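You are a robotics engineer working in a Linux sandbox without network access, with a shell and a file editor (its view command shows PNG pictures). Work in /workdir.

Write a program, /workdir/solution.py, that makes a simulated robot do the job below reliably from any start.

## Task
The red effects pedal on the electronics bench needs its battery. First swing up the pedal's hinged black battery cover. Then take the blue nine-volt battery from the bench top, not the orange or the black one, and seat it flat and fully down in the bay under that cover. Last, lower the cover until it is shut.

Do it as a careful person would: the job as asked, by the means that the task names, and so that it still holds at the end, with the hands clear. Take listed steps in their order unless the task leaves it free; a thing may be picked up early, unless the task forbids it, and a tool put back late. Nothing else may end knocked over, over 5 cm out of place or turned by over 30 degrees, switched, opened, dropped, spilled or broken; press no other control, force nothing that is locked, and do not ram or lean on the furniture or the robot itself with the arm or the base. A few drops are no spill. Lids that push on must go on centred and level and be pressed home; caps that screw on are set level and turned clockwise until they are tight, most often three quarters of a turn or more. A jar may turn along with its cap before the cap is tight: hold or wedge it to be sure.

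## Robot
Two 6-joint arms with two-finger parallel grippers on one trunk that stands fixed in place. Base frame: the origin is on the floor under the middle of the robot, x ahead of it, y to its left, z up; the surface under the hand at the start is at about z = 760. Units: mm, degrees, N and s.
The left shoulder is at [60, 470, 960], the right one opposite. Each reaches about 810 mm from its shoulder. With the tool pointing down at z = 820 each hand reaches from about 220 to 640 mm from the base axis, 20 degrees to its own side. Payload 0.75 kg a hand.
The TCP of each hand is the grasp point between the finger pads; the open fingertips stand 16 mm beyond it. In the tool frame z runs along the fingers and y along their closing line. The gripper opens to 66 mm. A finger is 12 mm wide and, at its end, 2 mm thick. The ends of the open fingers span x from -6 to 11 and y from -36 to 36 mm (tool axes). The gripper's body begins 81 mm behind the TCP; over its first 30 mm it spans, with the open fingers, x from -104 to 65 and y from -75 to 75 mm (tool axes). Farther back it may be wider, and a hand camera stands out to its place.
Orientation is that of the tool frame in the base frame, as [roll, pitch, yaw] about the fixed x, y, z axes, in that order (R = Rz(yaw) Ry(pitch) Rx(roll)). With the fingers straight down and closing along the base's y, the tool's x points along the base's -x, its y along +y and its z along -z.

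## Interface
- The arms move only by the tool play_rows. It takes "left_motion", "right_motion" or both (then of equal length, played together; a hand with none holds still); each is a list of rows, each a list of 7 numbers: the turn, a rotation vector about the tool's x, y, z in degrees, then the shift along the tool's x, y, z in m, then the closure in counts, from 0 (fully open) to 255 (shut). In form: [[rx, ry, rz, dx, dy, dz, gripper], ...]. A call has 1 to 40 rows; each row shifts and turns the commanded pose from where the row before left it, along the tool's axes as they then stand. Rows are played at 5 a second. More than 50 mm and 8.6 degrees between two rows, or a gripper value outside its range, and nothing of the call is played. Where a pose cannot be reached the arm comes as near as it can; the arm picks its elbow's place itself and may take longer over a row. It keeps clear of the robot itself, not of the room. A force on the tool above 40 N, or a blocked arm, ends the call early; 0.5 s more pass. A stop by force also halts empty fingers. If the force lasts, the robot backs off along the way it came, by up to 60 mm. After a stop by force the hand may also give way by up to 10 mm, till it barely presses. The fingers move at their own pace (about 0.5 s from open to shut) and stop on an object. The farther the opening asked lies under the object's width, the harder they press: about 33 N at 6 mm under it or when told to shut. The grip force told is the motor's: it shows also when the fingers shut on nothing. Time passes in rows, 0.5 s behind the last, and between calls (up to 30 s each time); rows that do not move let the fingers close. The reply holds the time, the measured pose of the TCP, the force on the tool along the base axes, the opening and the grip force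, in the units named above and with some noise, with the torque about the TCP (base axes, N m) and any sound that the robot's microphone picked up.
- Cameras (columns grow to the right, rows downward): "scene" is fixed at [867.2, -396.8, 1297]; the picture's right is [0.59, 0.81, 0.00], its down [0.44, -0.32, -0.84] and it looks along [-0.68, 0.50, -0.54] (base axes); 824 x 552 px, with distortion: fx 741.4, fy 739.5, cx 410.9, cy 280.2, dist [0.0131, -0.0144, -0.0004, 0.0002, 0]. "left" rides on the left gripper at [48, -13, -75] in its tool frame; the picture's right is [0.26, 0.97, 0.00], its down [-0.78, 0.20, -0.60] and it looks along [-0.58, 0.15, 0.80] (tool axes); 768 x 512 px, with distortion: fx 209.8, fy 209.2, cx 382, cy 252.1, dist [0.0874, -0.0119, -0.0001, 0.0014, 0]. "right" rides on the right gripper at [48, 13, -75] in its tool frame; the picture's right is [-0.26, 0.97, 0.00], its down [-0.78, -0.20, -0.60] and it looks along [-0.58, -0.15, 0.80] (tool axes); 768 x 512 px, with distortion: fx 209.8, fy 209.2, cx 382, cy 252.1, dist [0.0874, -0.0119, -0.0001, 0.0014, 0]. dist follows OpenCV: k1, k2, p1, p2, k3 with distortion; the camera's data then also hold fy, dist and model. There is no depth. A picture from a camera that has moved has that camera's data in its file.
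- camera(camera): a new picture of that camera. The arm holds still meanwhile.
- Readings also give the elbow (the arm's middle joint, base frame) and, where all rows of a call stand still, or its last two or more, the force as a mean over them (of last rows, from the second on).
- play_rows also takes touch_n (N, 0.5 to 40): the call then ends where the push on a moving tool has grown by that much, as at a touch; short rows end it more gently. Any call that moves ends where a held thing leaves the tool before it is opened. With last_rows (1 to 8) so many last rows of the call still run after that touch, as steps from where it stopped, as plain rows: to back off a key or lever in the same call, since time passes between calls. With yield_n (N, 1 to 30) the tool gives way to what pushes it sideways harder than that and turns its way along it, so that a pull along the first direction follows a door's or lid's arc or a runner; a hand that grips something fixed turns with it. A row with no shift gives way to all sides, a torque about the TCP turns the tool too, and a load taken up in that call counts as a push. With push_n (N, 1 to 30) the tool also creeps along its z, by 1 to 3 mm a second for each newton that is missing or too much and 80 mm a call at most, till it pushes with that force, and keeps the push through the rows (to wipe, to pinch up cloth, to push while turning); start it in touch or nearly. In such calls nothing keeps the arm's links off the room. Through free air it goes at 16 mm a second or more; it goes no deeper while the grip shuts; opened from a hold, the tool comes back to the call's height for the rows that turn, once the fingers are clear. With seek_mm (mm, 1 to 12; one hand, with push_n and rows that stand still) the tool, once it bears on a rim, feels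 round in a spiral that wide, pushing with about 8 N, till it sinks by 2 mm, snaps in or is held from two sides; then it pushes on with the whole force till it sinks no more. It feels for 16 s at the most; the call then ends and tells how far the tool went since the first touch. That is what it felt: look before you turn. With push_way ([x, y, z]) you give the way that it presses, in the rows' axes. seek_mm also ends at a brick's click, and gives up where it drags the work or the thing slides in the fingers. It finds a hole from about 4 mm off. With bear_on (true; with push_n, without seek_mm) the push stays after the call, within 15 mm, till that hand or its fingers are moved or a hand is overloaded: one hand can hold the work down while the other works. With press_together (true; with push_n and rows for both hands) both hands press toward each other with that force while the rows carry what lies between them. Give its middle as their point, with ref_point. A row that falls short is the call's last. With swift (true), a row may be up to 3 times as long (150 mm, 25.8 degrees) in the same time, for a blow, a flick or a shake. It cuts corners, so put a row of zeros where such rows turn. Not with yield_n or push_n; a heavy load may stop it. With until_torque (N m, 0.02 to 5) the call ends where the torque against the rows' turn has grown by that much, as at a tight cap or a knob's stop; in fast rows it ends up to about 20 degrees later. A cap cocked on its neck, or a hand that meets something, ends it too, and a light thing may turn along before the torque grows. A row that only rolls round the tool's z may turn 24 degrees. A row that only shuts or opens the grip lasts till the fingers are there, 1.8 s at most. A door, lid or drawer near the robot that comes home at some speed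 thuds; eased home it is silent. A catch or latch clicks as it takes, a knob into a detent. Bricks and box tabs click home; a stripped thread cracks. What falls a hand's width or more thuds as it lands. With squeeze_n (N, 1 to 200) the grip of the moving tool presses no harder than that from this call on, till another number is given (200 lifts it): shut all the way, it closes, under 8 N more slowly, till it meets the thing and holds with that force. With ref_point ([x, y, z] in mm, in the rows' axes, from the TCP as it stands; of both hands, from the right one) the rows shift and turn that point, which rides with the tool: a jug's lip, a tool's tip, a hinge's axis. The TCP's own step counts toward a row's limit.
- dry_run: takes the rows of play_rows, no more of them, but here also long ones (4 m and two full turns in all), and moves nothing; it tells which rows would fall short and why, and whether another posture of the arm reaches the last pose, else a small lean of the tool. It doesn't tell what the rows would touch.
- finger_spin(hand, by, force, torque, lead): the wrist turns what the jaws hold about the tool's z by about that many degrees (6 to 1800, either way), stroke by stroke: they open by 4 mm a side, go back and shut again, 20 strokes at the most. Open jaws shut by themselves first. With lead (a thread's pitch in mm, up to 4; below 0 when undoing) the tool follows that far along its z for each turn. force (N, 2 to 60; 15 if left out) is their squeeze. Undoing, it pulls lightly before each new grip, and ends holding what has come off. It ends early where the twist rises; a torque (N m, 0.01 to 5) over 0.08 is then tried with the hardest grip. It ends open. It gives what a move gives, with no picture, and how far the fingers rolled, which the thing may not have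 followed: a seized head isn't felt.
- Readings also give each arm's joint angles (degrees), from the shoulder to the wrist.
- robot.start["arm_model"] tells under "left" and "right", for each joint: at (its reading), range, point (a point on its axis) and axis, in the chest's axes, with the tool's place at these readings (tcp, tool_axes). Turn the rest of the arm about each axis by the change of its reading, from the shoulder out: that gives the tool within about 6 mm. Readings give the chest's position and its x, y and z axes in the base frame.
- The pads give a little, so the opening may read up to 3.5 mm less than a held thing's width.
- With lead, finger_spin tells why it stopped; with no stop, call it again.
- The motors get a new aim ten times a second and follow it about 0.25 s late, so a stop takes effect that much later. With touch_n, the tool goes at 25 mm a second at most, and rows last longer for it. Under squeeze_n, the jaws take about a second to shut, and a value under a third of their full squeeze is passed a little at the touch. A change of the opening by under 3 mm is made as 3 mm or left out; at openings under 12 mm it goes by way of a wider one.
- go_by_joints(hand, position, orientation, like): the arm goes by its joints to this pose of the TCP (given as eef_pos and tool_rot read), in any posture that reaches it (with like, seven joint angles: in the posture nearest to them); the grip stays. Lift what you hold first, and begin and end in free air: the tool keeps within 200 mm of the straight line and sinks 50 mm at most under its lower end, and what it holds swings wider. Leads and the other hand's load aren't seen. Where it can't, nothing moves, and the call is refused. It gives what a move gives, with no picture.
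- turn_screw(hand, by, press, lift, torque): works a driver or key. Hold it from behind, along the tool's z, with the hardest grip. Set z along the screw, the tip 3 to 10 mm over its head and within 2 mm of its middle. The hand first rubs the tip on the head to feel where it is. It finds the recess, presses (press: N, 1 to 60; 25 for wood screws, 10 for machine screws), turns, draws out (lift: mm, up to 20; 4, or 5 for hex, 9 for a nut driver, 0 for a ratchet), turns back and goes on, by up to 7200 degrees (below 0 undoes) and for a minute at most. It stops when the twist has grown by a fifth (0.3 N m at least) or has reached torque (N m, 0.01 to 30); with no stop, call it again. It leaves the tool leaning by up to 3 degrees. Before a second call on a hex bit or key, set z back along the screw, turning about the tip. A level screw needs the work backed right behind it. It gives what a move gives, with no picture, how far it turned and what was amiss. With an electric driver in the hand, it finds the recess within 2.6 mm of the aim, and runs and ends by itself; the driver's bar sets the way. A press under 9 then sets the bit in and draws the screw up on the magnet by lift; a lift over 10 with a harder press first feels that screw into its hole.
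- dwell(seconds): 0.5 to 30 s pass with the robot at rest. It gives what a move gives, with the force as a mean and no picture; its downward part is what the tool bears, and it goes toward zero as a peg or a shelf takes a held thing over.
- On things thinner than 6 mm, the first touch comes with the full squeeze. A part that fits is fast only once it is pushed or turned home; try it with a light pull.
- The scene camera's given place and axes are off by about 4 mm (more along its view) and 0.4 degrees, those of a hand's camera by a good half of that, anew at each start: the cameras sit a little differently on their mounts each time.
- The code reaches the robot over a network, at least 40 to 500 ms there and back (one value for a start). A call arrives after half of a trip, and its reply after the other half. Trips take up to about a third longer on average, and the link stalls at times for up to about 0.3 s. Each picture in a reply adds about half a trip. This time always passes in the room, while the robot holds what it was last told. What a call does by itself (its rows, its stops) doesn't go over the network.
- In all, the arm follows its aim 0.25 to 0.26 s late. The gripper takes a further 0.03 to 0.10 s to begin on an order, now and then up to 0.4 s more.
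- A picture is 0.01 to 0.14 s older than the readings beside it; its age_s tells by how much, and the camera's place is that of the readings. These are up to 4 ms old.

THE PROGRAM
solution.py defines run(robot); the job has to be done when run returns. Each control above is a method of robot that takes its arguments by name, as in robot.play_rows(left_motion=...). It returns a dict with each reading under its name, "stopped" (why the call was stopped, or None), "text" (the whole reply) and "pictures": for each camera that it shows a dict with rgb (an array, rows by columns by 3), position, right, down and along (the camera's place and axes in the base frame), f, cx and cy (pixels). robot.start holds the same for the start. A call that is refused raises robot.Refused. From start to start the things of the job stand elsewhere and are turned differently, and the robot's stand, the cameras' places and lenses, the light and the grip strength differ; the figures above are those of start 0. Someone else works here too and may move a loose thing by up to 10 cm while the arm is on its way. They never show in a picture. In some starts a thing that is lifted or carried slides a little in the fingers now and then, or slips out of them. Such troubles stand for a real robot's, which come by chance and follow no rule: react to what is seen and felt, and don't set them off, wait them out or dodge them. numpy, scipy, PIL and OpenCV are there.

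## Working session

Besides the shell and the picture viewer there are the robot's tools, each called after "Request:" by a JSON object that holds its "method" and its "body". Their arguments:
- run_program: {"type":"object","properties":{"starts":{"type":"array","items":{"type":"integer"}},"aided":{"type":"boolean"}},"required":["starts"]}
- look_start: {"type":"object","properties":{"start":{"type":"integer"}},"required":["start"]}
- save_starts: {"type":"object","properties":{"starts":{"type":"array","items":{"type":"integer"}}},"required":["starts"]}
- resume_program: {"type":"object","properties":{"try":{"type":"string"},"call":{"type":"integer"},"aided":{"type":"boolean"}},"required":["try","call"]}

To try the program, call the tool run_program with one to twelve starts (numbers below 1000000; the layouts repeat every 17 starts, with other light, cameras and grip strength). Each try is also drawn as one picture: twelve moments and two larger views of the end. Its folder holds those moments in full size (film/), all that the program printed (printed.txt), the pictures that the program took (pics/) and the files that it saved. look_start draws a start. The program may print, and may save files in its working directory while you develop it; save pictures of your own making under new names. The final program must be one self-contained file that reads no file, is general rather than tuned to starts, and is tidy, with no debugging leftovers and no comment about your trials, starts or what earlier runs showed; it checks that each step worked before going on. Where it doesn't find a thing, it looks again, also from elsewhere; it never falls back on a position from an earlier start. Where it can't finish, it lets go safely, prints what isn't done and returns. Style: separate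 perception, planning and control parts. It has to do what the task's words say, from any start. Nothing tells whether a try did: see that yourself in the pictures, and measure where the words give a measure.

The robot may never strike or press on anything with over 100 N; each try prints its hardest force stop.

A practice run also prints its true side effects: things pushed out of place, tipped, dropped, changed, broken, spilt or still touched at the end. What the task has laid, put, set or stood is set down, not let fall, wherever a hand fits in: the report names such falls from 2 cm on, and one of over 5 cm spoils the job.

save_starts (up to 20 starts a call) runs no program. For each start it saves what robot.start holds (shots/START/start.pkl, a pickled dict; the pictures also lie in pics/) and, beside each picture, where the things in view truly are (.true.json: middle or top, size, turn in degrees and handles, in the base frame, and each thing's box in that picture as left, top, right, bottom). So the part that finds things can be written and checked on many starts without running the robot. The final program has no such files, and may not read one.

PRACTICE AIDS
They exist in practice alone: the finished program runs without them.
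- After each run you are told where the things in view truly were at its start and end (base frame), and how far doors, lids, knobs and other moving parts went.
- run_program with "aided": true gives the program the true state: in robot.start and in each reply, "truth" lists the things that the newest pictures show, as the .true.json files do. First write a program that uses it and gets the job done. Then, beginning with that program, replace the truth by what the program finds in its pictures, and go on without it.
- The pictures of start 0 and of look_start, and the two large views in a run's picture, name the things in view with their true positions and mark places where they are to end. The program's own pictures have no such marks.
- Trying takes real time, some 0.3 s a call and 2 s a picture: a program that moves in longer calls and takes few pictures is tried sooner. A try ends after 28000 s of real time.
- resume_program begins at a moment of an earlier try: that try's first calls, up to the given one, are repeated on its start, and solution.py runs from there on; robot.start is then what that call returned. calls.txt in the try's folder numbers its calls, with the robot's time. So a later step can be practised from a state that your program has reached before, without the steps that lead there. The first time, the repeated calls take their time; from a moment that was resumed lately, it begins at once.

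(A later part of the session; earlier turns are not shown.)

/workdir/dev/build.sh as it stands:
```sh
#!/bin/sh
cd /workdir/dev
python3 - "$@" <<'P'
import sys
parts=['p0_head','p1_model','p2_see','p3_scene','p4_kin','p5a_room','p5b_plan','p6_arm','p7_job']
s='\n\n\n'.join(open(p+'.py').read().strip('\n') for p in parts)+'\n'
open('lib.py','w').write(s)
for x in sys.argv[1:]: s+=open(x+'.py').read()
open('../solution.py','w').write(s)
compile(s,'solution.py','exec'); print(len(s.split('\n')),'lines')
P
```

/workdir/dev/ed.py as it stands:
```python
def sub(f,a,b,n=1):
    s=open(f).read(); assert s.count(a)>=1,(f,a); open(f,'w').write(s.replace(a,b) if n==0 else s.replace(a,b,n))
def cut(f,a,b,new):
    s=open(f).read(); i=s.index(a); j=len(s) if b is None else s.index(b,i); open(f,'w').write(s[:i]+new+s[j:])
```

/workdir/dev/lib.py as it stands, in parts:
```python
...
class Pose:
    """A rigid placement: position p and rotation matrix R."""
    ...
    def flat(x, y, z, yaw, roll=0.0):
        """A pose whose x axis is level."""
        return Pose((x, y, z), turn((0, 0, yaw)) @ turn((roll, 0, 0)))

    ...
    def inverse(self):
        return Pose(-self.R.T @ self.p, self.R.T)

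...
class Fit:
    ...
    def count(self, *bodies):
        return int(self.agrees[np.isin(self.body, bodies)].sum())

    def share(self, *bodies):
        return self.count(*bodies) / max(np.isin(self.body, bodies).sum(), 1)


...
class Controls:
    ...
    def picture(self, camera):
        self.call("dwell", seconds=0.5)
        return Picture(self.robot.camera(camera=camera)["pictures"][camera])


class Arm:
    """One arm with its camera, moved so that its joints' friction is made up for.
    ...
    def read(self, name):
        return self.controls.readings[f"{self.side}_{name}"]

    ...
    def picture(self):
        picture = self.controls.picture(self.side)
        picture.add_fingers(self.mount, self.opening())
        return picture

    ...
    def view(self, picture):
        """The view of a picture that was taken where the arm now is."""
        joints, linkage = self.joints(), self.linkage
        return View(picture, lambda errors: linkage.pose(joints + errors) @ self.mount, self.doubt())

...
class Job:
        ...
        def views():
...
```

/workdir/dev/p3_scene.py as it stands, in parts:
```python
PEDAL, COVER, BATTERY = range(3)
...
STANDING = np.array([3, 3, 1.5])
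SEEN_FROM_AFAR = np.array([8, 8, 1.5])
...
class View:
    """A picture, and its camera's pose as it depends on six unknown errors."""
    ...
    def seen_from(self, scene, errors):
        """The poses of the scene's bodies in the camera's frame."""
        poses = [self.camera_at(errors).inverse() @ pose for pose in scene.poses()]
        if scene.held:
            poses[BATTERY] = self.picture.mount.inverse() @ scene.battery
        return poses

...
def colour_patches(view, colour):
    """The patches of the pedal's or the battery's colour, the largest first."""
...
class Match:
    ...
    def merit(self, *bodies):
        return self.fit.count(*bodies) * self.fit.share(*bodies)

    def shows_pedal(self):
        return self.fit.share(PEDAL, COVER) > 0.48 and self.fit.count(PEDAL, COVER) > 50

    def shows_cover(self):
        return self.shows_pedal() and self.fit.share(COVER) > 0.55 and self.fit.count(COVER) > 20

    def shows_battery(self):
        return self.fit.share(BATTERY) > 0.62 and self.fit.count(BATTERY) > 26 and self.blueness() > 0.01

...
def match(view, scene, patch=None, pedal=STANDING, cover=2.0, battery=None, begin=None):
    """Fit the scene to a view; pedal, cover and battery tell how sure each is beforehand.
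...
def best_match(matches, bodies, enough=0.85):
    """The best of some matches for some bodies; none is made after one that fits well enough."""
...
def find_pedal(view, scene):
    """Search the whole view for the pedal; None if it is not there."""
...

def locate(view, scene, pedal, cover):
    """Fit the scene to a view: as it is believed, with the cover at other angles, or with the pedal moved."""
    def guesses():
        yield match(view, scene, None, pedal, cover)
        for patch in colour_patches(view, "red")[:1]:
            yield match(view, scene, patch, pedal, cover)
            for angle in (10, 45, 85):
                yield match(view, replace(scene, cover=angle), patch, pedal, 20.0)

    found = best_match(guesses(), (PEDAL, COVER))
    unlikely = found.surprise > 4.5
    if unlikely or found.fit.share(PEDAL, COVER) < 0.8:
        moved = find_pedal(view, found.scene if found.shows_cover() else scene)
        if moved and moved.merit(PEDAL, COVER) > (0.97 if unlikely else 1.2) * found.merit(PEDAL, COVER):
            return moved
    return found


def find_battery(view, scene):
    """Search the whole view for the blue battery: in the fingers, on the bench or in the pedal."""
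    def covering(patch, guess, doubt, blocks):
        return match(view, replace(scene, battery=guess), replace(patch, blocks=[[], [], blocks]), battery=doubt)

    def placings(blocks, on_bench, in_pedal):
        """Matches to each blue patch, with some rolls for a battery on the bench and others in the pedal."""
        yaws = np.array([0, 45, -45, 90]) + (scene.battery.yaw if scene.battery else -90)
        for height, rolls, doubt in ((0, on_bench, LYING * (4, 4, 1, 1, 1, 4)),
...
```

```bash
cd /workdir/dev; cp lib.py old/lib_noshake.py; python3 - <<'E'
from ed import *
cut('p3_scene.py','def locate(view, scene','def find_battery','''def settled_match(view, scene, pedal, cover, shakes):
    """The best match of the pedal; a poor one is shaken some times, in case it clings to the wrong edges."""
    patches = [None] + colour_patches(view, "red")[:1]
    found = best_match((match(view, scene, patch, pedal, cover) for patch in patches), (PEDAL, COVER))
    for shake in np.random.default_rng(0).normal(0, 0.3, (shakes, 9)) * np.r_[view.spread, pedal]:
        if found.fit.share(PEDAL, COVER) < 0.82:
            again = match(view, scene, None, pedal, cover, begin=np.r_[found.fit.values[:9] + shake, np.zeros(7)])
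            found = best_match([found, again], (PEDAL, COVER), 1.0)
    return found


def locate(view, scene, pedal, cover):
    """Fit the scene to a view: as it is believed, with the cover at other angles, or with the pedal moved."""
    found = settled_match(view, scene, pedal, cover, 12)
    if not found.shows_cover() or found.fit.share(PEDAL, COVER) < 0.7:
        turned = best_match((settled_match(view, replace(scene, cover=angle), pedal, 20.0, 2)
                             for angle in (10, 45, 85)), (PEDAL, COVER))
        if turned.merit(PEDAL, COVER) > 1.1 * found.merit(PEDAL, COVER):
            found = turned
    unlikely = found.surprise > 4.5
    if unlikely or found.fit.share(PEDAL, COVER) < 0.7:
        moved = find_pedal(view, found.scene if found.shows_cover() else scene)
        if moved and moved.merit(PEDAL, COVER) > (0.97 if unlikely else 1.2) * found.merit(PEDAL, COVER):
            return moved
    return found


''')
E
./build.sh x1; cat > tj.py <<'E'
exec(open('rep.py').read())
def one(run):
    V=views(run); out=[]; last={}
    for n in sorted(V):
        v,S,e=V[n](); ch=np.abs(e['q']-last.get(e['side'],np.inf)).max(); first=not last; last[e['side']]=e['q']
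        T=e['truth'] or []; C=[t['now'] for t in T if t['name']=='overdrive battery cover']; P=[t for t in T if t['name']=='overdrive pedal']
        bs=[t for t in T if t['name']=='nine-volt battery' and t['centre'][0]<584]
        r=dict(run=run,n=n,ch=ch,true=C[0] if C else np.nan,belief=S.cover,held=S.held)
        d=np.minimum(Arm.LEAST_DOUBT*(1+ch/20),Arm.MOST_DOUBT)
        t=time.time(); f=locate(View(v.picture,v.camera_at,d),S,SEEN_FROM_AFAR if first else STANDING,5. if 5<S.cover<95 and e['opening']>60 and abs(S.cover-round(S.cover))<1e-6 else 2.)
        ps=f.view.seen_from(f.scene,f.errors); cam=ps[0].inverse()@v.picture.mount.inverse(); be=np.nan
        if P and bs and f.shows_pedal() and S.battery and f.shows_battery():
            TP=Pose.flat(*P[0]['centre'][:2],760,P[0]['yaw']+90); be=np.linalg.norm(TP.inverse()(bs[0]['centre'])-(ps[0].inverse()@ps[2]).p)
        r['f']=dict(sh=f.fit.share(0,1),cnt=f.fit.count(0,1),ped=f.shows_pedal(),cov=f.shows_cover(),cover=f.scene.cover,dp=np.linalg.norm(f.scene.pedal.p-S.pedal.p),sur=f.surprise,t=time.time()-t,tool=cam.p,R=cam.R,bs=f.fit.share(2),be=be)
        out.append(r)
    return out
if __name__=='__main__':
    runs=[os.path.basename(d) for d in sorted(glob.glob('/workdir/runs/02[58]_*'))]
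    from multiprocessing import Pool
    with Pool(2) as P: R=sum(P.map(one,runs,1),[])
    pickle.dump(R,open(sys.argv[1],'wb'))
E
export OMP_NUM_THREADS=1; time timeout 3000 python3 tj.py tj2.pkl
```

```text
1782 lines
real	7m58.515s
user	15m41.338s
sys	0m1.106s
```

```bash
cd /workdir/dev; ls -la; cat tk.py; cat tj.py; wc -l p*.py ../solution.py
```

```text
total 1448
drwxr-xr-x 3 agent agent   4096 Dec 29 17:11 .
drwxr-xr-x 7 agent agent   4096 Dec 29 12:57 ..
-rw-r--r-- 1 agent agent    649 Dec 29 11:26 an1.py
-rw-r--r-- 1 agent agent    828 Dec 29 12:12 an10.py
-rw-r--r-- 1 agent agent    360 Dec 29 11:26 an2.py
-rw-r--r-- 1 agent agent    643 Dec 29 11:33 an3.py
-rw-r--r-- 1 agent agent    359 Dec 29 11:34 an4.py
-rw-r--r-- 1 agent agent    991 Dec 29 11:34 an5.py
-rw-r--r-- 1 agent agent    897 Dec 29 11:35 an6.py
-rw-r--r-- 1 agent agent    964 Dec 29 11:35 an7.py
-rw-r--r-- 1 agent agent    883 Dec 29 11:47 an8.py
-rw-r--r-- 1 agent agent   2140 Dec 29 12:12 an9.py
-rw-r--r-- 1 agent agent   3245 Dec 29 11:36 arm1.py
-rw-r--r-- 1 agent agent   2309 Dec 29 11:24 base0.py
-rwxr-xr-x 1 agent agent    406 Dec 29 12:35 build.sh
-rw-r--r-- 1 agent agent    819 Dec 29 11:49 cal1.py
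-rw-r--r-- 1 agent agent   2446 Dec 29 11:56 cal2.py
-rw-r--r-- 1 agent agent   3886 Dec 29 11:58 cal3.py
-rw-r--r-- 1 agent agent   1650 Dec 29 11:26 cam0.py
-rw-r--r-- 1 agent agent   1286 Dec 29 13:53 dbg.py
-rw-r--r-- 1 agent agent   1180 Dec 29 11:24 e1.py
-rw-r--r-- 1 agent agent   1408 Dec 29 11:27 e2.py
-rw-r--r-- 1 agent agent    625 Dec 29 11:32 e3.py
-rw-r--r-- 1 agent agent   1778 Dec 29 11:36 e4.py
-rw-r--r-- 1 agent agent   2661 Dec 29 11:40 e5.py
-rw-r--r-- 1 agent agent   2085 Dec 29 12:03 e6.py
-rw-r--r-- 1 agent agent    699 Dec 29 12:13 e7.py
-rw-r--r-- 1 agent agent    888 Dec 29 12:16 e8.py
-rw-r--r-- 1 agent agent    571 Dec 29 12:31 e9.py
-rw-r--r-- 1 agent agent    266 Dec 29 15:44 ed.py
-rw-r--r-- 1 agent agent    680 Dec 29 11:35 geo0.py
-rw-r--r-- 1 agent agent   1066 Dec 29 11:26 kin0.py
-rw-r--r-- 1 agent agent  75253 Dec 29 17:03 lib.py
-rw-r--r-- 1 agent agent 338726 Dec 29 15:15 meas.pkl
-rw-r--r-- 1 agent agent    817 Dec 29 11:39 mont.py
drwxr-xr-x 5 agent agent   4096 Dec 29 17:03 old
-rw-r--r-- 1 agent agent   3132 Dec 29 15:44 p0_head.py
-rw-r--r-- 1 agent agent   2502 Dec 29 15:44 p1_model.py
-rw-r--r-- 1 agent agent  13100 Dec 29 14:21 p2_see.py
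-rw-r--r-- 1 agent agent  12759 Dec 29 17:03 p3_scene.py
-rw-r--r-- 1 agent agent   5012 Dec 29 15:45 p4_kin.py
-rw-r--r-- 1 agent agent   1991 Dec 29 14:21 p5a_room.py
-rw-r--r-- 1 agent agent  13001 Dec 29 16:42 p5b_plan.py
-rw-r--r-- 1 agent agent  10171 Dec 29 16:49 p6_arm.py
-rw-r--r-- 1 agent agent  13577 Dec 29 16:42 p7_job.py
-rw-r--r-- 1 agent agent   1463 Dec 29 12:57 rep.py
-rw-r--r-- 1 agent agent   1974 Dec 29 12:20 sim1.py
-rw-r--r-- 1 agent agent    865 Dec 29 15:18 st.py
-rwxr-xr-x 1 agent agent    631 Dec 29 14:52 sum.sh
-rw-r--r-- 1 agent agent    578 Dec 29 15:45 t.py
-rw-r--r-- 1 agent agent   1113 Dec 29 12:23 t1.py
-rw-r--r-- 1 agent agent    923 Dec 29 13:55 t10.py
-rw-r--r-- 1 agent agent    728 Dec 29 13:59 t11.py
-rw-r--r-- 1 agent agent    345 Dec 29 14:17 t12.py
-rw-r--r-- 1 agent agent    692 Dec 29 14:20 t13.py
-rw-r--r-- 1 agent agent   1959 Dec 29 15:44 t14.py
-rw-r--r-- 1 agent agent    815 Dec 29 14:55 t15.py
-rw-r--r-- 1 agent agent    596 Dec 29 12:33 t2.py
-rw-r--r-- 1 agent agent   1295 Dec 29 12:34 t3.py
-rw-r--r-- 1 agent agent    373 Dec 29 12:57 t4.py
-rw-r--r-- 1 agent agent    944 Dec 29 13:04 t5.py
-rw-r--r-- 1 agent agent    432 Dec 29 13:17 t6.py
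-rw-r--r-- 1 agent agent    736 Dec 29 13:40 t7.py
-rw-r--r-- 1 agent agent   1295 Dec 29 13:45 t8.py
-rw-r--r-- 1 agent agent    502 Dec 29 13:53 t9.py
-rw-r--r-- 1 agent agent   1221 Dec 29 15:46 ta.py
-rw-r--r-- 1 agent agent   2957 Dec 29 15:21 tb.py
-rw-r--r-- 1 agent agent   1626 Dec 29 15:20 tc.py
-rw-r--r-- 1 agent agent   2357 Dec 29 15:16 td.py
-rw-r--r-- 1 agent agent   2383 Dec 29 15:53 te.py
-rw-r--r-- 1 agent agent    533 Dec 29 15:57 tf.py
-rw-r--r-- 1 agent agent   1262 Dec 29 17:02 tg.py
-rw-r--r-- 1 agent agent  69105 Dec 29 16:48 th.pkl
-rw-r--r-- 1 agent agent   2161 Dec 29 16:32 th.py
-rw-r--r-- 1 agent agent    980 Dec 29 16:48 ti.py
-rw-r--r-- 1 agent agent 392826 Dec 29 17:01 tj.pkl
-rw-r--r-- 1 agent agent   1615 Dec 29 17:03 tj.py
-rw-r--r-- 1 agent agent 204329 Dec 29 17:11 tj2.pkl
-rw-r--r-- 1 agent agent   1159 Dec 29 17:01 tk.py
-rwxr-xr-x 1 agent agent    301 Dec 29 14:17 tr.sh
-rw-r--r-- 1 agent agent    743 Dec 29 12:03 x0.py
-rw-r--r-- 1 agent agent   4224 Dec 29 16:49 x1.py
-rw-r--r-- 1 agent agent   1891 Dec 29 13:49 x2.py
-rw-r--r-- 1 agent agent    843 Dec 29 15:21 x3.py
-rw-r--r-- 1 agent agent     91 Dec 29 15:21 x3p.py
-rw-r--r-- 1 agent agent     92 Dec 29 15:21 x3q.py
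import pickle,numpy as np
np.set_printoptions(precision=2,suppress=True,linewidth=200)
R=pickle.load(open('tj.pkl','rb')); print(len(R))
R=[r for r in R if np.isfinite(r['ch']) and r['ch']>=12]; print(len(R))
for k in ('old','30','15'):
    P=[r[k] for r in R]; ce=np.array([abs(r[k]['cover']-r['true']) for r in R if r[k]['cov'] and np.isfinite(r['true'])])
    print(k,'ped',sum(p['ped'] for p in P),'cov',sum(p['cov'] for p in P),'share',np.percentile([p['sh'] for p in P],[5,10,25,50]),'dp',np.percentile([p['dp'] for p in P if p['ped']],[50,90,99,100]),'cover err',np.percentile(ce,[50,90,99,100]),'sur',np.percentile([p['sur'] for p in P if p['ped']],[50,90,99]),'t',np.mean([p['t'] for p in P]).round(2))
for r in R:
    ps=[r[k] for k in ('old','30','15')]
    if max(np.linalg.norm(a['tool']-b['tool']) for a in ps for b in ps)>3 and any(p['ped'] for p in ps) or len({p['ped'] for p in ps})>1 or any(p['cov'] and abs(p['cover']-r['true'])>4 for p in ps):
        print(r['run'][4:],r['n'],'ch %.0f'%r['ch'],'true',r['true'],'H'*r['held'],' | '.join('%.2f/%d c%.0f%s %s'%(p['sh'],p['cnt'],p['cover'],'!'*int(p['cov']),p['tool'].round()) for p in ps))
exec(open('rep.py').read())
def one(run):
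    V=views(run); out=[]; last={}
    for n in sorted(V):
        v,S,e=V[n](); ch=np.abs(e['q']-last.get(e['side'],np.inf)).max(); first=not last; last[e['side']]=e['q']
        T=e['truth'] or []; C=[t['now'] for t in T if t['name']=='overdrive battery cover']; P=[t for t in T if t['name']=='overdrive pedal']
        bs=[t for t in T if t['name']=='nine-volt battery' and t['centre'][0]<584]
        r=dict(run=run,n=n,ch=ch,true=C[0] if C else np.nan,belief=S.cover,held=S.held)
        d=np.minimum(Arm.LEAST_DOUBT*(1+ch/20),Arm.MOST_DOUBT)
        t=time.time(); f=locate(View(v.picture,v.camera_at,d),S,SEEN_FROM_AFAR if first else STANDING,5. if 5<S.cover<95 and e['opening']>60 and abs(S.cover-round(S.cover))<1e-6 else 2.)
        ps=f.view.seen_from(f.scene,f.errors); cam=ps[0].inverse()@v.picture.mount.inverse(); be=np.nan
        if P and bs and f.shows_pedal() and S.battery and f.shows_battery():
            TP=Pose.flat(*P[0]['centre'][:2],760,P[0]['yaw']+90); be=np.linalg.norm(TP.inverse()(bs[0]['centre'])-(ps[0].inverse()@ps[2]).p)
        r['f']=dict(sh=f.fit.share(0,1),cnt=f.fit.count(0,1),ped=f.shows_pedal(),cov=f.shows_cover(),cover=f.scene.cover,dp=np.linalg.norm(f.scene.pedal.p-S.pedal.p),sur=f.surprise,t=time.time()-t,tool=cam.p,R=cam.R,bs=f.fit.share(2),be=be)
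        out.append(r)
    return out
if __name__=='__main__':
    runs=[os.path.basename(d) for d in sorted(glob.glob('/workdir/runs/02[58]_*'))]
    from multiprocessing import Pool
    with Pool(2) as P: R=sum(P.map(one,runs,1),[])
    pickle.dump(R,open(sys.argv[1],'wb'))
   101 p0_head.py
    64 p1_model.py
   268 p2_see.py
   274 p3_scene.py
   111 p4_kin.py
    41 p5a_room.py
   296 p5b_plan.py
   210 p6_arm.py
   341 p7_job.py
  1781 ../solution.py
  3487 total
```

```bash
cd /workdir/dev; cat p0_head.py p1_model.py p2_see.py
```

```text
"""Put the blue nine-volt battery into the red effects pedal.

One hand comes from the side, holds the pedal down with one finger, lifts the
cover's tab out of its catch with the other and swings the cover up. The battery is taken by its two ends, turned so that its
terminals face the contacts, and set into the bay. Then the cover is lowered
and pressed home. The arms' readings are some millimetres and degrees off, so
every contact is aimed with a picture from the hand that makes it.

Units are mm, degrees and N. The pedal's frame has its origin on the bench
under the pedal's middle, x from the cover towards the knobs, and z up.
"""

import copy
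import itertools
from contextlib import suppress
from dataclasses import dataclass, replace
from functools import lru_cache

import cv2
import numpy as np
from scipy.spatial import cKDTree
from scipy.spatial.transform import Rotation


# ---------------------------------------------------------------------------
# Geometry
# ---------------------------------------------------------------------------

UP = np.array([0.0, 0.0, 1.0])


def unit(v):
    v = np.asarray(v, float)
    return v / np.linalg.norm(v, axis=-1, keepdims=True)


def turn(vector):
    """Rotation matrix of a rotation vector in degrees."""
    return cv2.Rodrigues(np.radians(np.asarray(vector, float)))[0]


def turn_of(matrix):
    """Rotation vector in degrees of a rotation matrix."""
    return Rotation.from_matrix(matrix).as_rotvec(degrees=True)


def wrap(angle):
    return (angle + 180.0) % 360.0 - 180.0


def box_points(low, high, spacing):
    """Points on the faces of a box."""
    axes = [np.linspace(a, b, int(np.ceil((b - a) / spacing)) + 1) for a, b in zip(low, high)]
    points = np.stack(np.meshgrid(*axes), -1).reshape(-1, 3)
    return points[((points == low) | (points == high)).any(1)]


class Pose:
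    """A rigid placement: position p and rotation matrix R."""

    def __init__(self, p=(0, 0, 0), R=np.eye(3)):
        self.p = np.array(p, float)
        self.R = np.array(R, float)

    @staticmethod
    def flat(x, y, z, yaw, roll=0.0):
        """A pose whose x axis is level."""
        return Pose((x, y, z), turn((0, 0, yaw)) @ turn((roll, 0, 0)))

    def __matmul__(self, other):
        return Pose(self.p + self.R @ other.p, self.R @ other.R)

    def __call__(self, points):
        return np.asarray(points, float) @ self.R.T + self.p

    def inverse(self):
        return Pose(-self.R.T @ self.p, self.R.T)

    def shifted(self, shift):
        return Pose(self.p + shift, self.R)

    def nudged(self, step):
        """Shifted by step[:3] and turned about its own origin by step[3:]."""
        return Pose(self.p + step[:3], turn(step[3:6]) @ self.R)

    def step_to(self, other):
        return np.r_[other.p - self.p, turn_of(other.R @ self.R.T)]

    @property
    def yaw(self):
        return np.degrees(np.arctan2(self.R[1, 0], self.R[0, 0]))

    @property
    def roll(self):
        return np.degrees(np.arctan2(self.R[2, 1], self.R[2, 2]))

    @property
    def tilt(self):
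        return np.degrees(np.arccos(np.clip(self.R[2, 2], -1, 1)))


@dataclass
class Block:
    """A box with rounded edges, in the frame of the thing it belongs to."""

    low: tuple
    high: tuple
    radius: float
    colour: str


BENCH_Z = 760.0
PEDAL_TOP = 44.0
HINGE = np.array([-12.0, 0.0, 43.0])
BAY_FLOOR = np.array([-43.0, 0.0, 18.0])
BAY_SIZE = np.array([32.0, 54.0, 10.0])
BATTERY_SIZE = np.array([45.0, 26.0, 17.0])

PEDAL_BLOCKS = [
    Block((-75.3, -42.5, 0), (75, 42.5, 18), 6.0, "red"),
    Block((-9, -42.5, 18), (75, 42.5, 44), 2.0, "red"),
    Block((-73, 38.5, 18), (-12, 42.5, 38.5), 1.5, "red"),
    Block((-73, -42.5, 18), (-12, -38.5, 38.5), 1.5, "red"),
    Block((-63, -31, 18), (-59.2, 31, 27.7), 0.4, "black"),
    Block((-27.2, -31, 18), (-23.4, 31, 27.7), 0.4, "black"),
    Block((-63, 27.2, 18), (-23.4, 31, 27.7), 0.4, "black"),
    Block((-63, -31, 18), (-23.4, -27.2, 27.7), 0.4, "black"),
    Block((7, -7, 44), (21, 7, 56), 0.0, "control"),
    Block((37, -31, 44), (55, -13, 62), 0.0, "control"),
    Block((37, 13, 44), (55, 31, 62), 0.0, "control"),
]
COVER_BLOCKS = [
    Block((-68, -42.5, -2.5), (0, 42.5, 0.3), 0.6, "red"),
    Block((-78, -14.8, -3.3), (-67, 14.8, 0.7), 1.0, "black"),
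]
BATTERY_BLOCKS = [Block(-BATTERY_SIZE / 2, BATTERY_SIZE / 2, 1.5, "blue")]
LABEL_BLOCKS = [Block(BATTERY_SIZE / 2 * (-1, -1, 0.8), BATTERY_SIZE / 2, 0.5, "blue")]


def cover_pose(angle):
    """The cover's frame, which lies on the hinge, in the pedal's frame."""
    return Pose(HINGE, turn((0, angle, 0)))


def lying(place, yaw, roll=0.0):
    """The pose of a battery that touches the bench, turned about its long axis by roll."""
    height = np.abs(turn((roll, 0, 0))[2]) @ BATTERY_SIZE / 2
    return Pose.flat(place[0], place[1], BENCH_Z + height, yaw, roll)


# The edges that bound a finger as the hand's camera sees it, in the tool's
# frame, with y counted from the finger's pad.
FINGER_EDGE = np.array([[17.5, 13.9, -20], [9.6, 0.05, 16.4], [0, -0.45, 15.3], [-18.7, 4.4, -40]])

# A finger's cross-section at three places along the tool's z (z, from x, to x,
# thickness), and the rest of the hand: rail, wrist and the parts on either side.
FINGER_SECTIONS = np.array([[-80, -22, 28, 25], [-40, -19, 22, 21], [16, 0, 10, 2]], float)
HAND_BOXES = [((-22, -75, -115), (28, 75, -81)), ((-30, -35, -230), (30, 35, -115)),
              ((31, -28, -100), (65, 28, -70)), ((-104, -24, -140), (-40, 24, -85))]


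def finger_edges(opening):
    return [(FINGER_EDGE + (0, opening / 2, 0)) * (1, sign, 1) for sign in (-1, 1)]


# ---------------------------------------------------------------------------
# Perception
# ---------------------------------------------------------------------------

class Picture:
    """A picture with its lens; pose is the camera's place as it was told."""

    def __init__(self, data):
        axes = np.column_stack([data["right"], data["down"], data["along"]])
        self.pose = Pose(data["position"], Rotation.from_matrix(axes).as_matrix())
        self.focal = np.array([data["f"], data.get("fy", data["f"])], float)
        self.centre = np.array([data["cx"], data["cy"]], float)
        self.dist = np.array(data.get("dist", np.zeros(5)), float)
        self.rgb = cv2.GaussianBlur(np.asarray(data["rgb"], np.float32), (0, 0), 0.7)
        self.size = np.array(self.rgb.shape[1::-1])
        self.screens, self.mount, self.opening = [], None, 0.0

    def add_fingers(self, mount, opening):
        """Note where the fingers of the camera's own hand block its view."""
        self.mount, self.opening = mount, opening
        for corners in map(mount.inverse(), finger_edges(opening)):
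            sides = unit(np.cross(corners[:-1], corners[1:]))
            self.screens.append(sides * np.sign(sides @ corners.mean(0))[:, None])

    def screened(self, points):
        hidden = np.zeros(len(points), bool)
        for sides in self.screens:
            hidden |= (unit(points) @ sides.T > -0.015).all(1)
        if self.opening > 22:
            hidden &= np.abs(self.mount(points)[:, 1]) > self.opening / 2 + 2
        return hidden

    def project(self, points):
        """Pixels of points in the camera's frame; far outside if not in view."""
        depth = points[..., 2]
        x, y = np.moveaxis(points[..., :2] / np.maximum(depth, 1e-3)[..., None], -1, 0)
        r2 = x * x + y * y
        behind = (depth < 5) | (r2 > 4.5)
        r2 = np.minimum(r2, 4.5)
        k1, k2, p1, p2, k3 = self.dist
        gain = 1 + r2 * (k1 + r2 * (k2 + r2 * k3))
        bent = np.stack([x * gain + 2 * p1 * x * y + p2 * (r2 + 2 * x * x),
                         y * gain + p1 * (r2 + 2 * y * y) + 2 * p2 * x * y], -1)
        return np.where(behind[..., None], -1e3, bent * self.focal + self.centre)

    def rays(self, pixels):
        """Directions of pixels in the camera's frame."""
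        lens = np.array([[self.focal[0], 0, self.centre[0]], [0, self.focal[1], self.centre[1]], [0, 0, 1]])
        flat = cv2.undistortPointsIter(np.asarray(pixels, float).reshape(-1, 1, 2), lens, self.dist,
                                       None, None, (cv2.TERM_CRITERIA_COUNT, 30, 0)).reshape(-1, 2)
        return unit(np.c_[flat, np.ones(len(flat))])

    def inside(self, pixels, margin=3):
        return ((pixels > margin) & (pixels < self.size - 1 - margin)).all(-1)

    def sample(self, pixels):
        grid = pixels.reshape(-1, pixels.shape[-2], 2).astype(np.float32)
        colours = cv2.remap(self.rgb, grid[..., 0], grid[..., 1], cv2.INTER_LINEAR,
                            borderMode=cv2.BORDER_REPLICATE)
        return colours.reshape(pixels.shape[:-1] + (3,))


# For the colour in front and the colour behind an outline: the mix of red,
# green and blue that falls on crossing that outline outwards.
CONTRAST = {
    ("red", "bench"): (0.5, -1.0, 0.5),
    ("red", "black"): (0.8, -0.6, 0.0),
    ("black", "red"): (-0.8, 0.6, 0.0),
    ("black", "bench"): (-0.6, -0.1, 0.3),
    ("blue", "bench"): (-0.5, 0.0, 0.5),
    ("blue", "red"): (-0.5, 0.0, 0.5),
    ("blue", "black"): (-0.5, 0.0, 0.5),
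    ("red", "blue"): (0.5, 0.0, -0.5),
    ("black", "blue"): (0.5, 0.0, -0.5),
}


@dataclass
class Outline:
    """Points on the outlines of some bodies, each in its body's frame and good to about grain."""

    body: np.ndarray
    point: np.ndarray
    tangent: np.ndarray
    normal: np.ndarray
    contrast: np.ndarray
    grain: float = 0.65

    def select(self, keep):
        return Outline(self.body[keep], self.point[keep], self.tangent[keep],
                       self.normal[keep], self.contrast[keep], self.grain)

    def placed(self, poses, offset=0.0):
        """The points in the camera's frame, given the bodies' poses in it."""
        points = self.point + offset
        for index, pose in enumerate(poses):
            mine = self.body == index
            points[mine] = pose(points[mine])
        return points

    def in_picture(self, picture, poses):
        """Pixels of the points, and outward normals there that are a pixel or a grain long."""
        points = self.placed(poses)
        pixels = picture.project(points)
        along = picture.project(self.placed(poses, 0.2 * self.tangent)) - pixels
        out = picture.project(self.placed(poses, 0.2 * self.normal)) - pixels
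        normals = along[:, ::-1] * (1, -1) / (np.linalg.norm(along, axis=1, keepdims=True) + 1e-9)
        length = np.maximum(1, self.grain * picture.focal[0] / np.linalg.norm(points, axis=1))
        return pixels, normals * (length * np.sign((normals * out).sum(1)))[:, None]


def block_outline(block, eye, spacing):
    """Points, tangents and normals along a block's outline as seen from eye."""
    low, high = np.add(block.low, block.radius), np.subtract(block.high, block.radius)
    found = []
    for axis in range(3):
        a, b = (axis + 1) % 3, (axis + 2) % 3
        for signs in itertools.product((-1, 1), repeat=2):
            corner = np.where(np.array(signs) > 0, high[[a, b]], low[[a, b]])
            towards = (eye[[a, b]] - corner) * signs
            if towards[0] * towards[1] >= 0:
                continue
            normal = np.zeros(3)
            normal[[a, b]] = unit(np.abs(towards[::-1])) * signs
            count = max(1, round((high[axis] - low[axis]) / spacing))
            points = np.zeros((count, 3))
            points[:, [a, b]] = corner
            points[:, axis] = low[axis] + (np.arange(count) + 0.5) / count * (high[axis] - low[axis])
            found += [(p + block.radius * normal, np.eye(3)[axis], normal) for p in points]
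    return found


def first_hits(bodies, poses, rays):
    """For rays from the camera: the distance to the first block hit, and its colour."""
    nearest = np.full(len(rays), np.inf)
    colour = np.full(len(rays), "bench", object)
    for blocks, pose in zip(bodies, poses):
        eye, ways = pose.inverse().p, rays @ pose.R + 1e-12
        for block in blocks:
            trim = 0.3 * block.radius
            ends = (np.array([np.add(block.low, trim), np.subtract(block.high, trim)])[:, None] - eye) / ways
            enter, leave = ends.min(0).max(1), ends.max(0).min(1)
            hit = (enter < leave) & (enter > 0) & (enter < nearest)
            nearest[hit], colour[hit] = enter[hit], block.colour
    return nearest, colour


def visible_outline(picture, bodies, poses, spacing=2.5):
    """The outlines of the bodies that should show as a change of colour."""
    rows = [(index, *sample, block.colour)
            for index, (blocks, pose) in enumerate(zip(bodies, poses)) for block in blocks
            for sample in block_outline(block, pose.inverse().p, spacing)]
    body, point, tangent, normal, colour = map(np.array, zip(*rows))
    outline = Outline(body, point, tangent, normal, np.zeros((len(body), 3)))
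    points = outline.placed(poses)
    distance = np.linalg.norm(points, axis=1)
    pixel = (distance / picture.focal[0])[:, None]
    margin = np.maximum(1.2 * pixel, 1.0)
    _, before = first_hits(bodies, poses, unit(outline.placed(poses, -1.5 * margin * normal)))
    reach, behind = first_hits(bodies, poses, unit(outline.placed(poses, margin * normal)))
    _, beyond = first_hits(bodies, poses, unit(outline.placed(poses, 2 * margin * normal)))
    clear, _ = first_hits(bodies, poses, unit(points))
    pixels = picture.project(points)
    keep = picture.inside(pixels) & (before == colour) & (behind == beyond) & (clear > distance - 2.5)
    keep &= (reach > distance - 6 * margin[:, 0]) & ~picture.screened(points)
    for index in np.flatnonzero(keep):
        outline.contrast[index] = CONTRAST.get((colour[index], behind[index]), 0)
    return outline.select(keep & outline.contrast.any(1))


def find_edges(picture, outline, poses, reach):
    """Search across the outline; returns edge pixels, normals and edge strengths."""
    pixels, normals = outline.in_picture(picture, poses)
    steps = np.arange(-reach - 1.5, reach + 1.6, 0.5)
    lines = pixels[:, None] + steps[:, None] * normals[:, None]
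    aside = normals[:, None, ::-1] * (1, -1)
    colours = sum(picture.sample(lines + k * aside) for k in (-1, 0, 1)) / 3
    profile = (colours * outline.contrast[:, None]).sum(-1)
    fall, steps = profile[:, :-4] - profile[:, 4:], steps[2:-2]
    peaks = (fall[:, 1:-1] >= fall[:, :-2]) & (fall[:, 1:-1] > fall[:, 2:])
    merit = np.sqrt(np.maximum(fall[:, 1:-1], 0)) * peaks * np.exp(-0.5 * (steps[1:-1] / reach) ** 2)
    best, rows = merit.argmax(1) + 1, np.arange(len(pixels))
    left, top, right = fall[rows, best - 1], fall[rows, best], fall[rows, best + 1]
    offset = steps[best] + 0.25 * np.clip((right - left) / np.maximum(2 * top - left - right, 1e-6), -1, 1)
    return pixels + offset[:, None] * normals, normals, np.where(merit.max(1) > 0, top, 0)


@dataclass
class Fit:
    """Fitted values, and for each outline point its body and whether it lies on an edge."""

    values: np.ndarray
    body: np.ndarray
    agrees: np.ndarray

    def count(self, *bodies):
        return int(self.agrees[np.isin(self.body, bodies)].sum())

    def share(self, *bodies):
        return self.count(*bodies) / max(np.isin(self.body, bodies).sum(), 1)


def refine(picture, outline, poses_at, values, spread, edges, normals, trust, reach):
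    """Values that bring the outline's points nearer to their edges, and how far off each then is.

    poses_at(values) gives the bodies' poses in the camera's frame. The values
    are expected within about spread of zero.
    """
    def misfit(at):
        return ((picture.project(outline.placed(poses_at(at))) - edges) * normals).sum(1)

    error = misfit(values)
    slopes = np.column_stack([(misfit(values + 0.02 * way) - error) / 0.02 for way in np.eye(len(values))])
    slopes[np.abs(slopes).max(1) > 100] = 0
    change = np.zeros(len(values))
    for width in np.geomspace(reach, max(0.6, reach / 5), 6):
        weight = trust / (1 + ((error + slopes @ change) / width) ** 2) ** 2 / 2.0
        information = slopes.T @ (weight[:, None] * slopes) + np.diag(spread ** -2)
        change = -np.linalg.solve(information, slopes.T @ (weight * error) + values / spread ** 2)
    return values + change, misfit(values + change)


def fit_patch(picture, outline_at, poses_at, spread, patch):
    """Find the values for which the outline reaches as far as a patch of pixels does, in every direction."""
    angles = np.radians(np.arange(0, 360, 15))
    ways = np.c_[np.cos(angles), np.sin(angles)]
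    extremes, values = patch[(patch @ ways.T).argmax(0)], np.zeros(len(spread))
    for reach in (400, 200, 100, 50, 25, 15):
        outline = outline_at(poses_at(values))
        if len(outline.body) < 8:
            break
        outline = outline.select((picture.project(outline.placed(poses_at(values))) @ ways.T).argmax(0))
        values, _ = refine(picture, outline, poses_at, values, spread, extremes, ways, 0.15, reach)
    return values


def fit_outline(picture, outline_at, poses_at, spread, values, reaches=(9, 6, 4, 3, 2, 2)):
    """Find the values, near those given, for which the outline lies on the picture's edges."""
    for reach in reaches:
        outline = outline_at(poses_at(values))
        if len(outline.body) < 8:
            return Fit(values, outline.body, np.zeros(len(outline.body), bool))
        edges, normals, strength = find_edges(picture, outline, poses_at(values), reach)
        normals /= (normals * normals).sum(1, keepdims=True) + 1e-9
        trust = np.clip((strength - 2.5) / 8, 0, 1)
        values, misfit = refine(picture, outline, poses_at, values, spread, edges, normals, trust, reach)
    return Fit(values, outline.body, (np.abs(misfit) < 1.2) & (trust > 0.15))


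def finger_outline(opening):
    rows = []
    for corners in finger_edges(opening):
        for start, end, count in zip(corners[:-1], corners[1:], (20, 6, 24)):
            tangent, away = unit(end - start), (start + end) / 2 - corners.mean(0)
            normal = unit(away - tangent * (away @ tangent))
            rows += [(0, start + share * (end - start), tangent, normal, (-0.6, -0.3, 0.0))
                     for share in np.linspace(0, 1, count + 2)[1:-1]]
    return Outline(*map(np.array, zip(*rows)), grain=0.0)


def find_mount(picture, told, opening):
    """The camera's true pose on the hand, from where it sees the fingers."""
    outline = finger_outline(opening)
    fit = fit_outline(picture, lambda poses: outline, lambda values: [told.nudged(values).inverse()],
                      np.repeat((3, 0.3), 3), np.zeros(6), reaches=(22, 14, 9, 6, 4, 3, 2))
    return told.nudged(fit.values) if fit.share(0) > 0.5 else told
```

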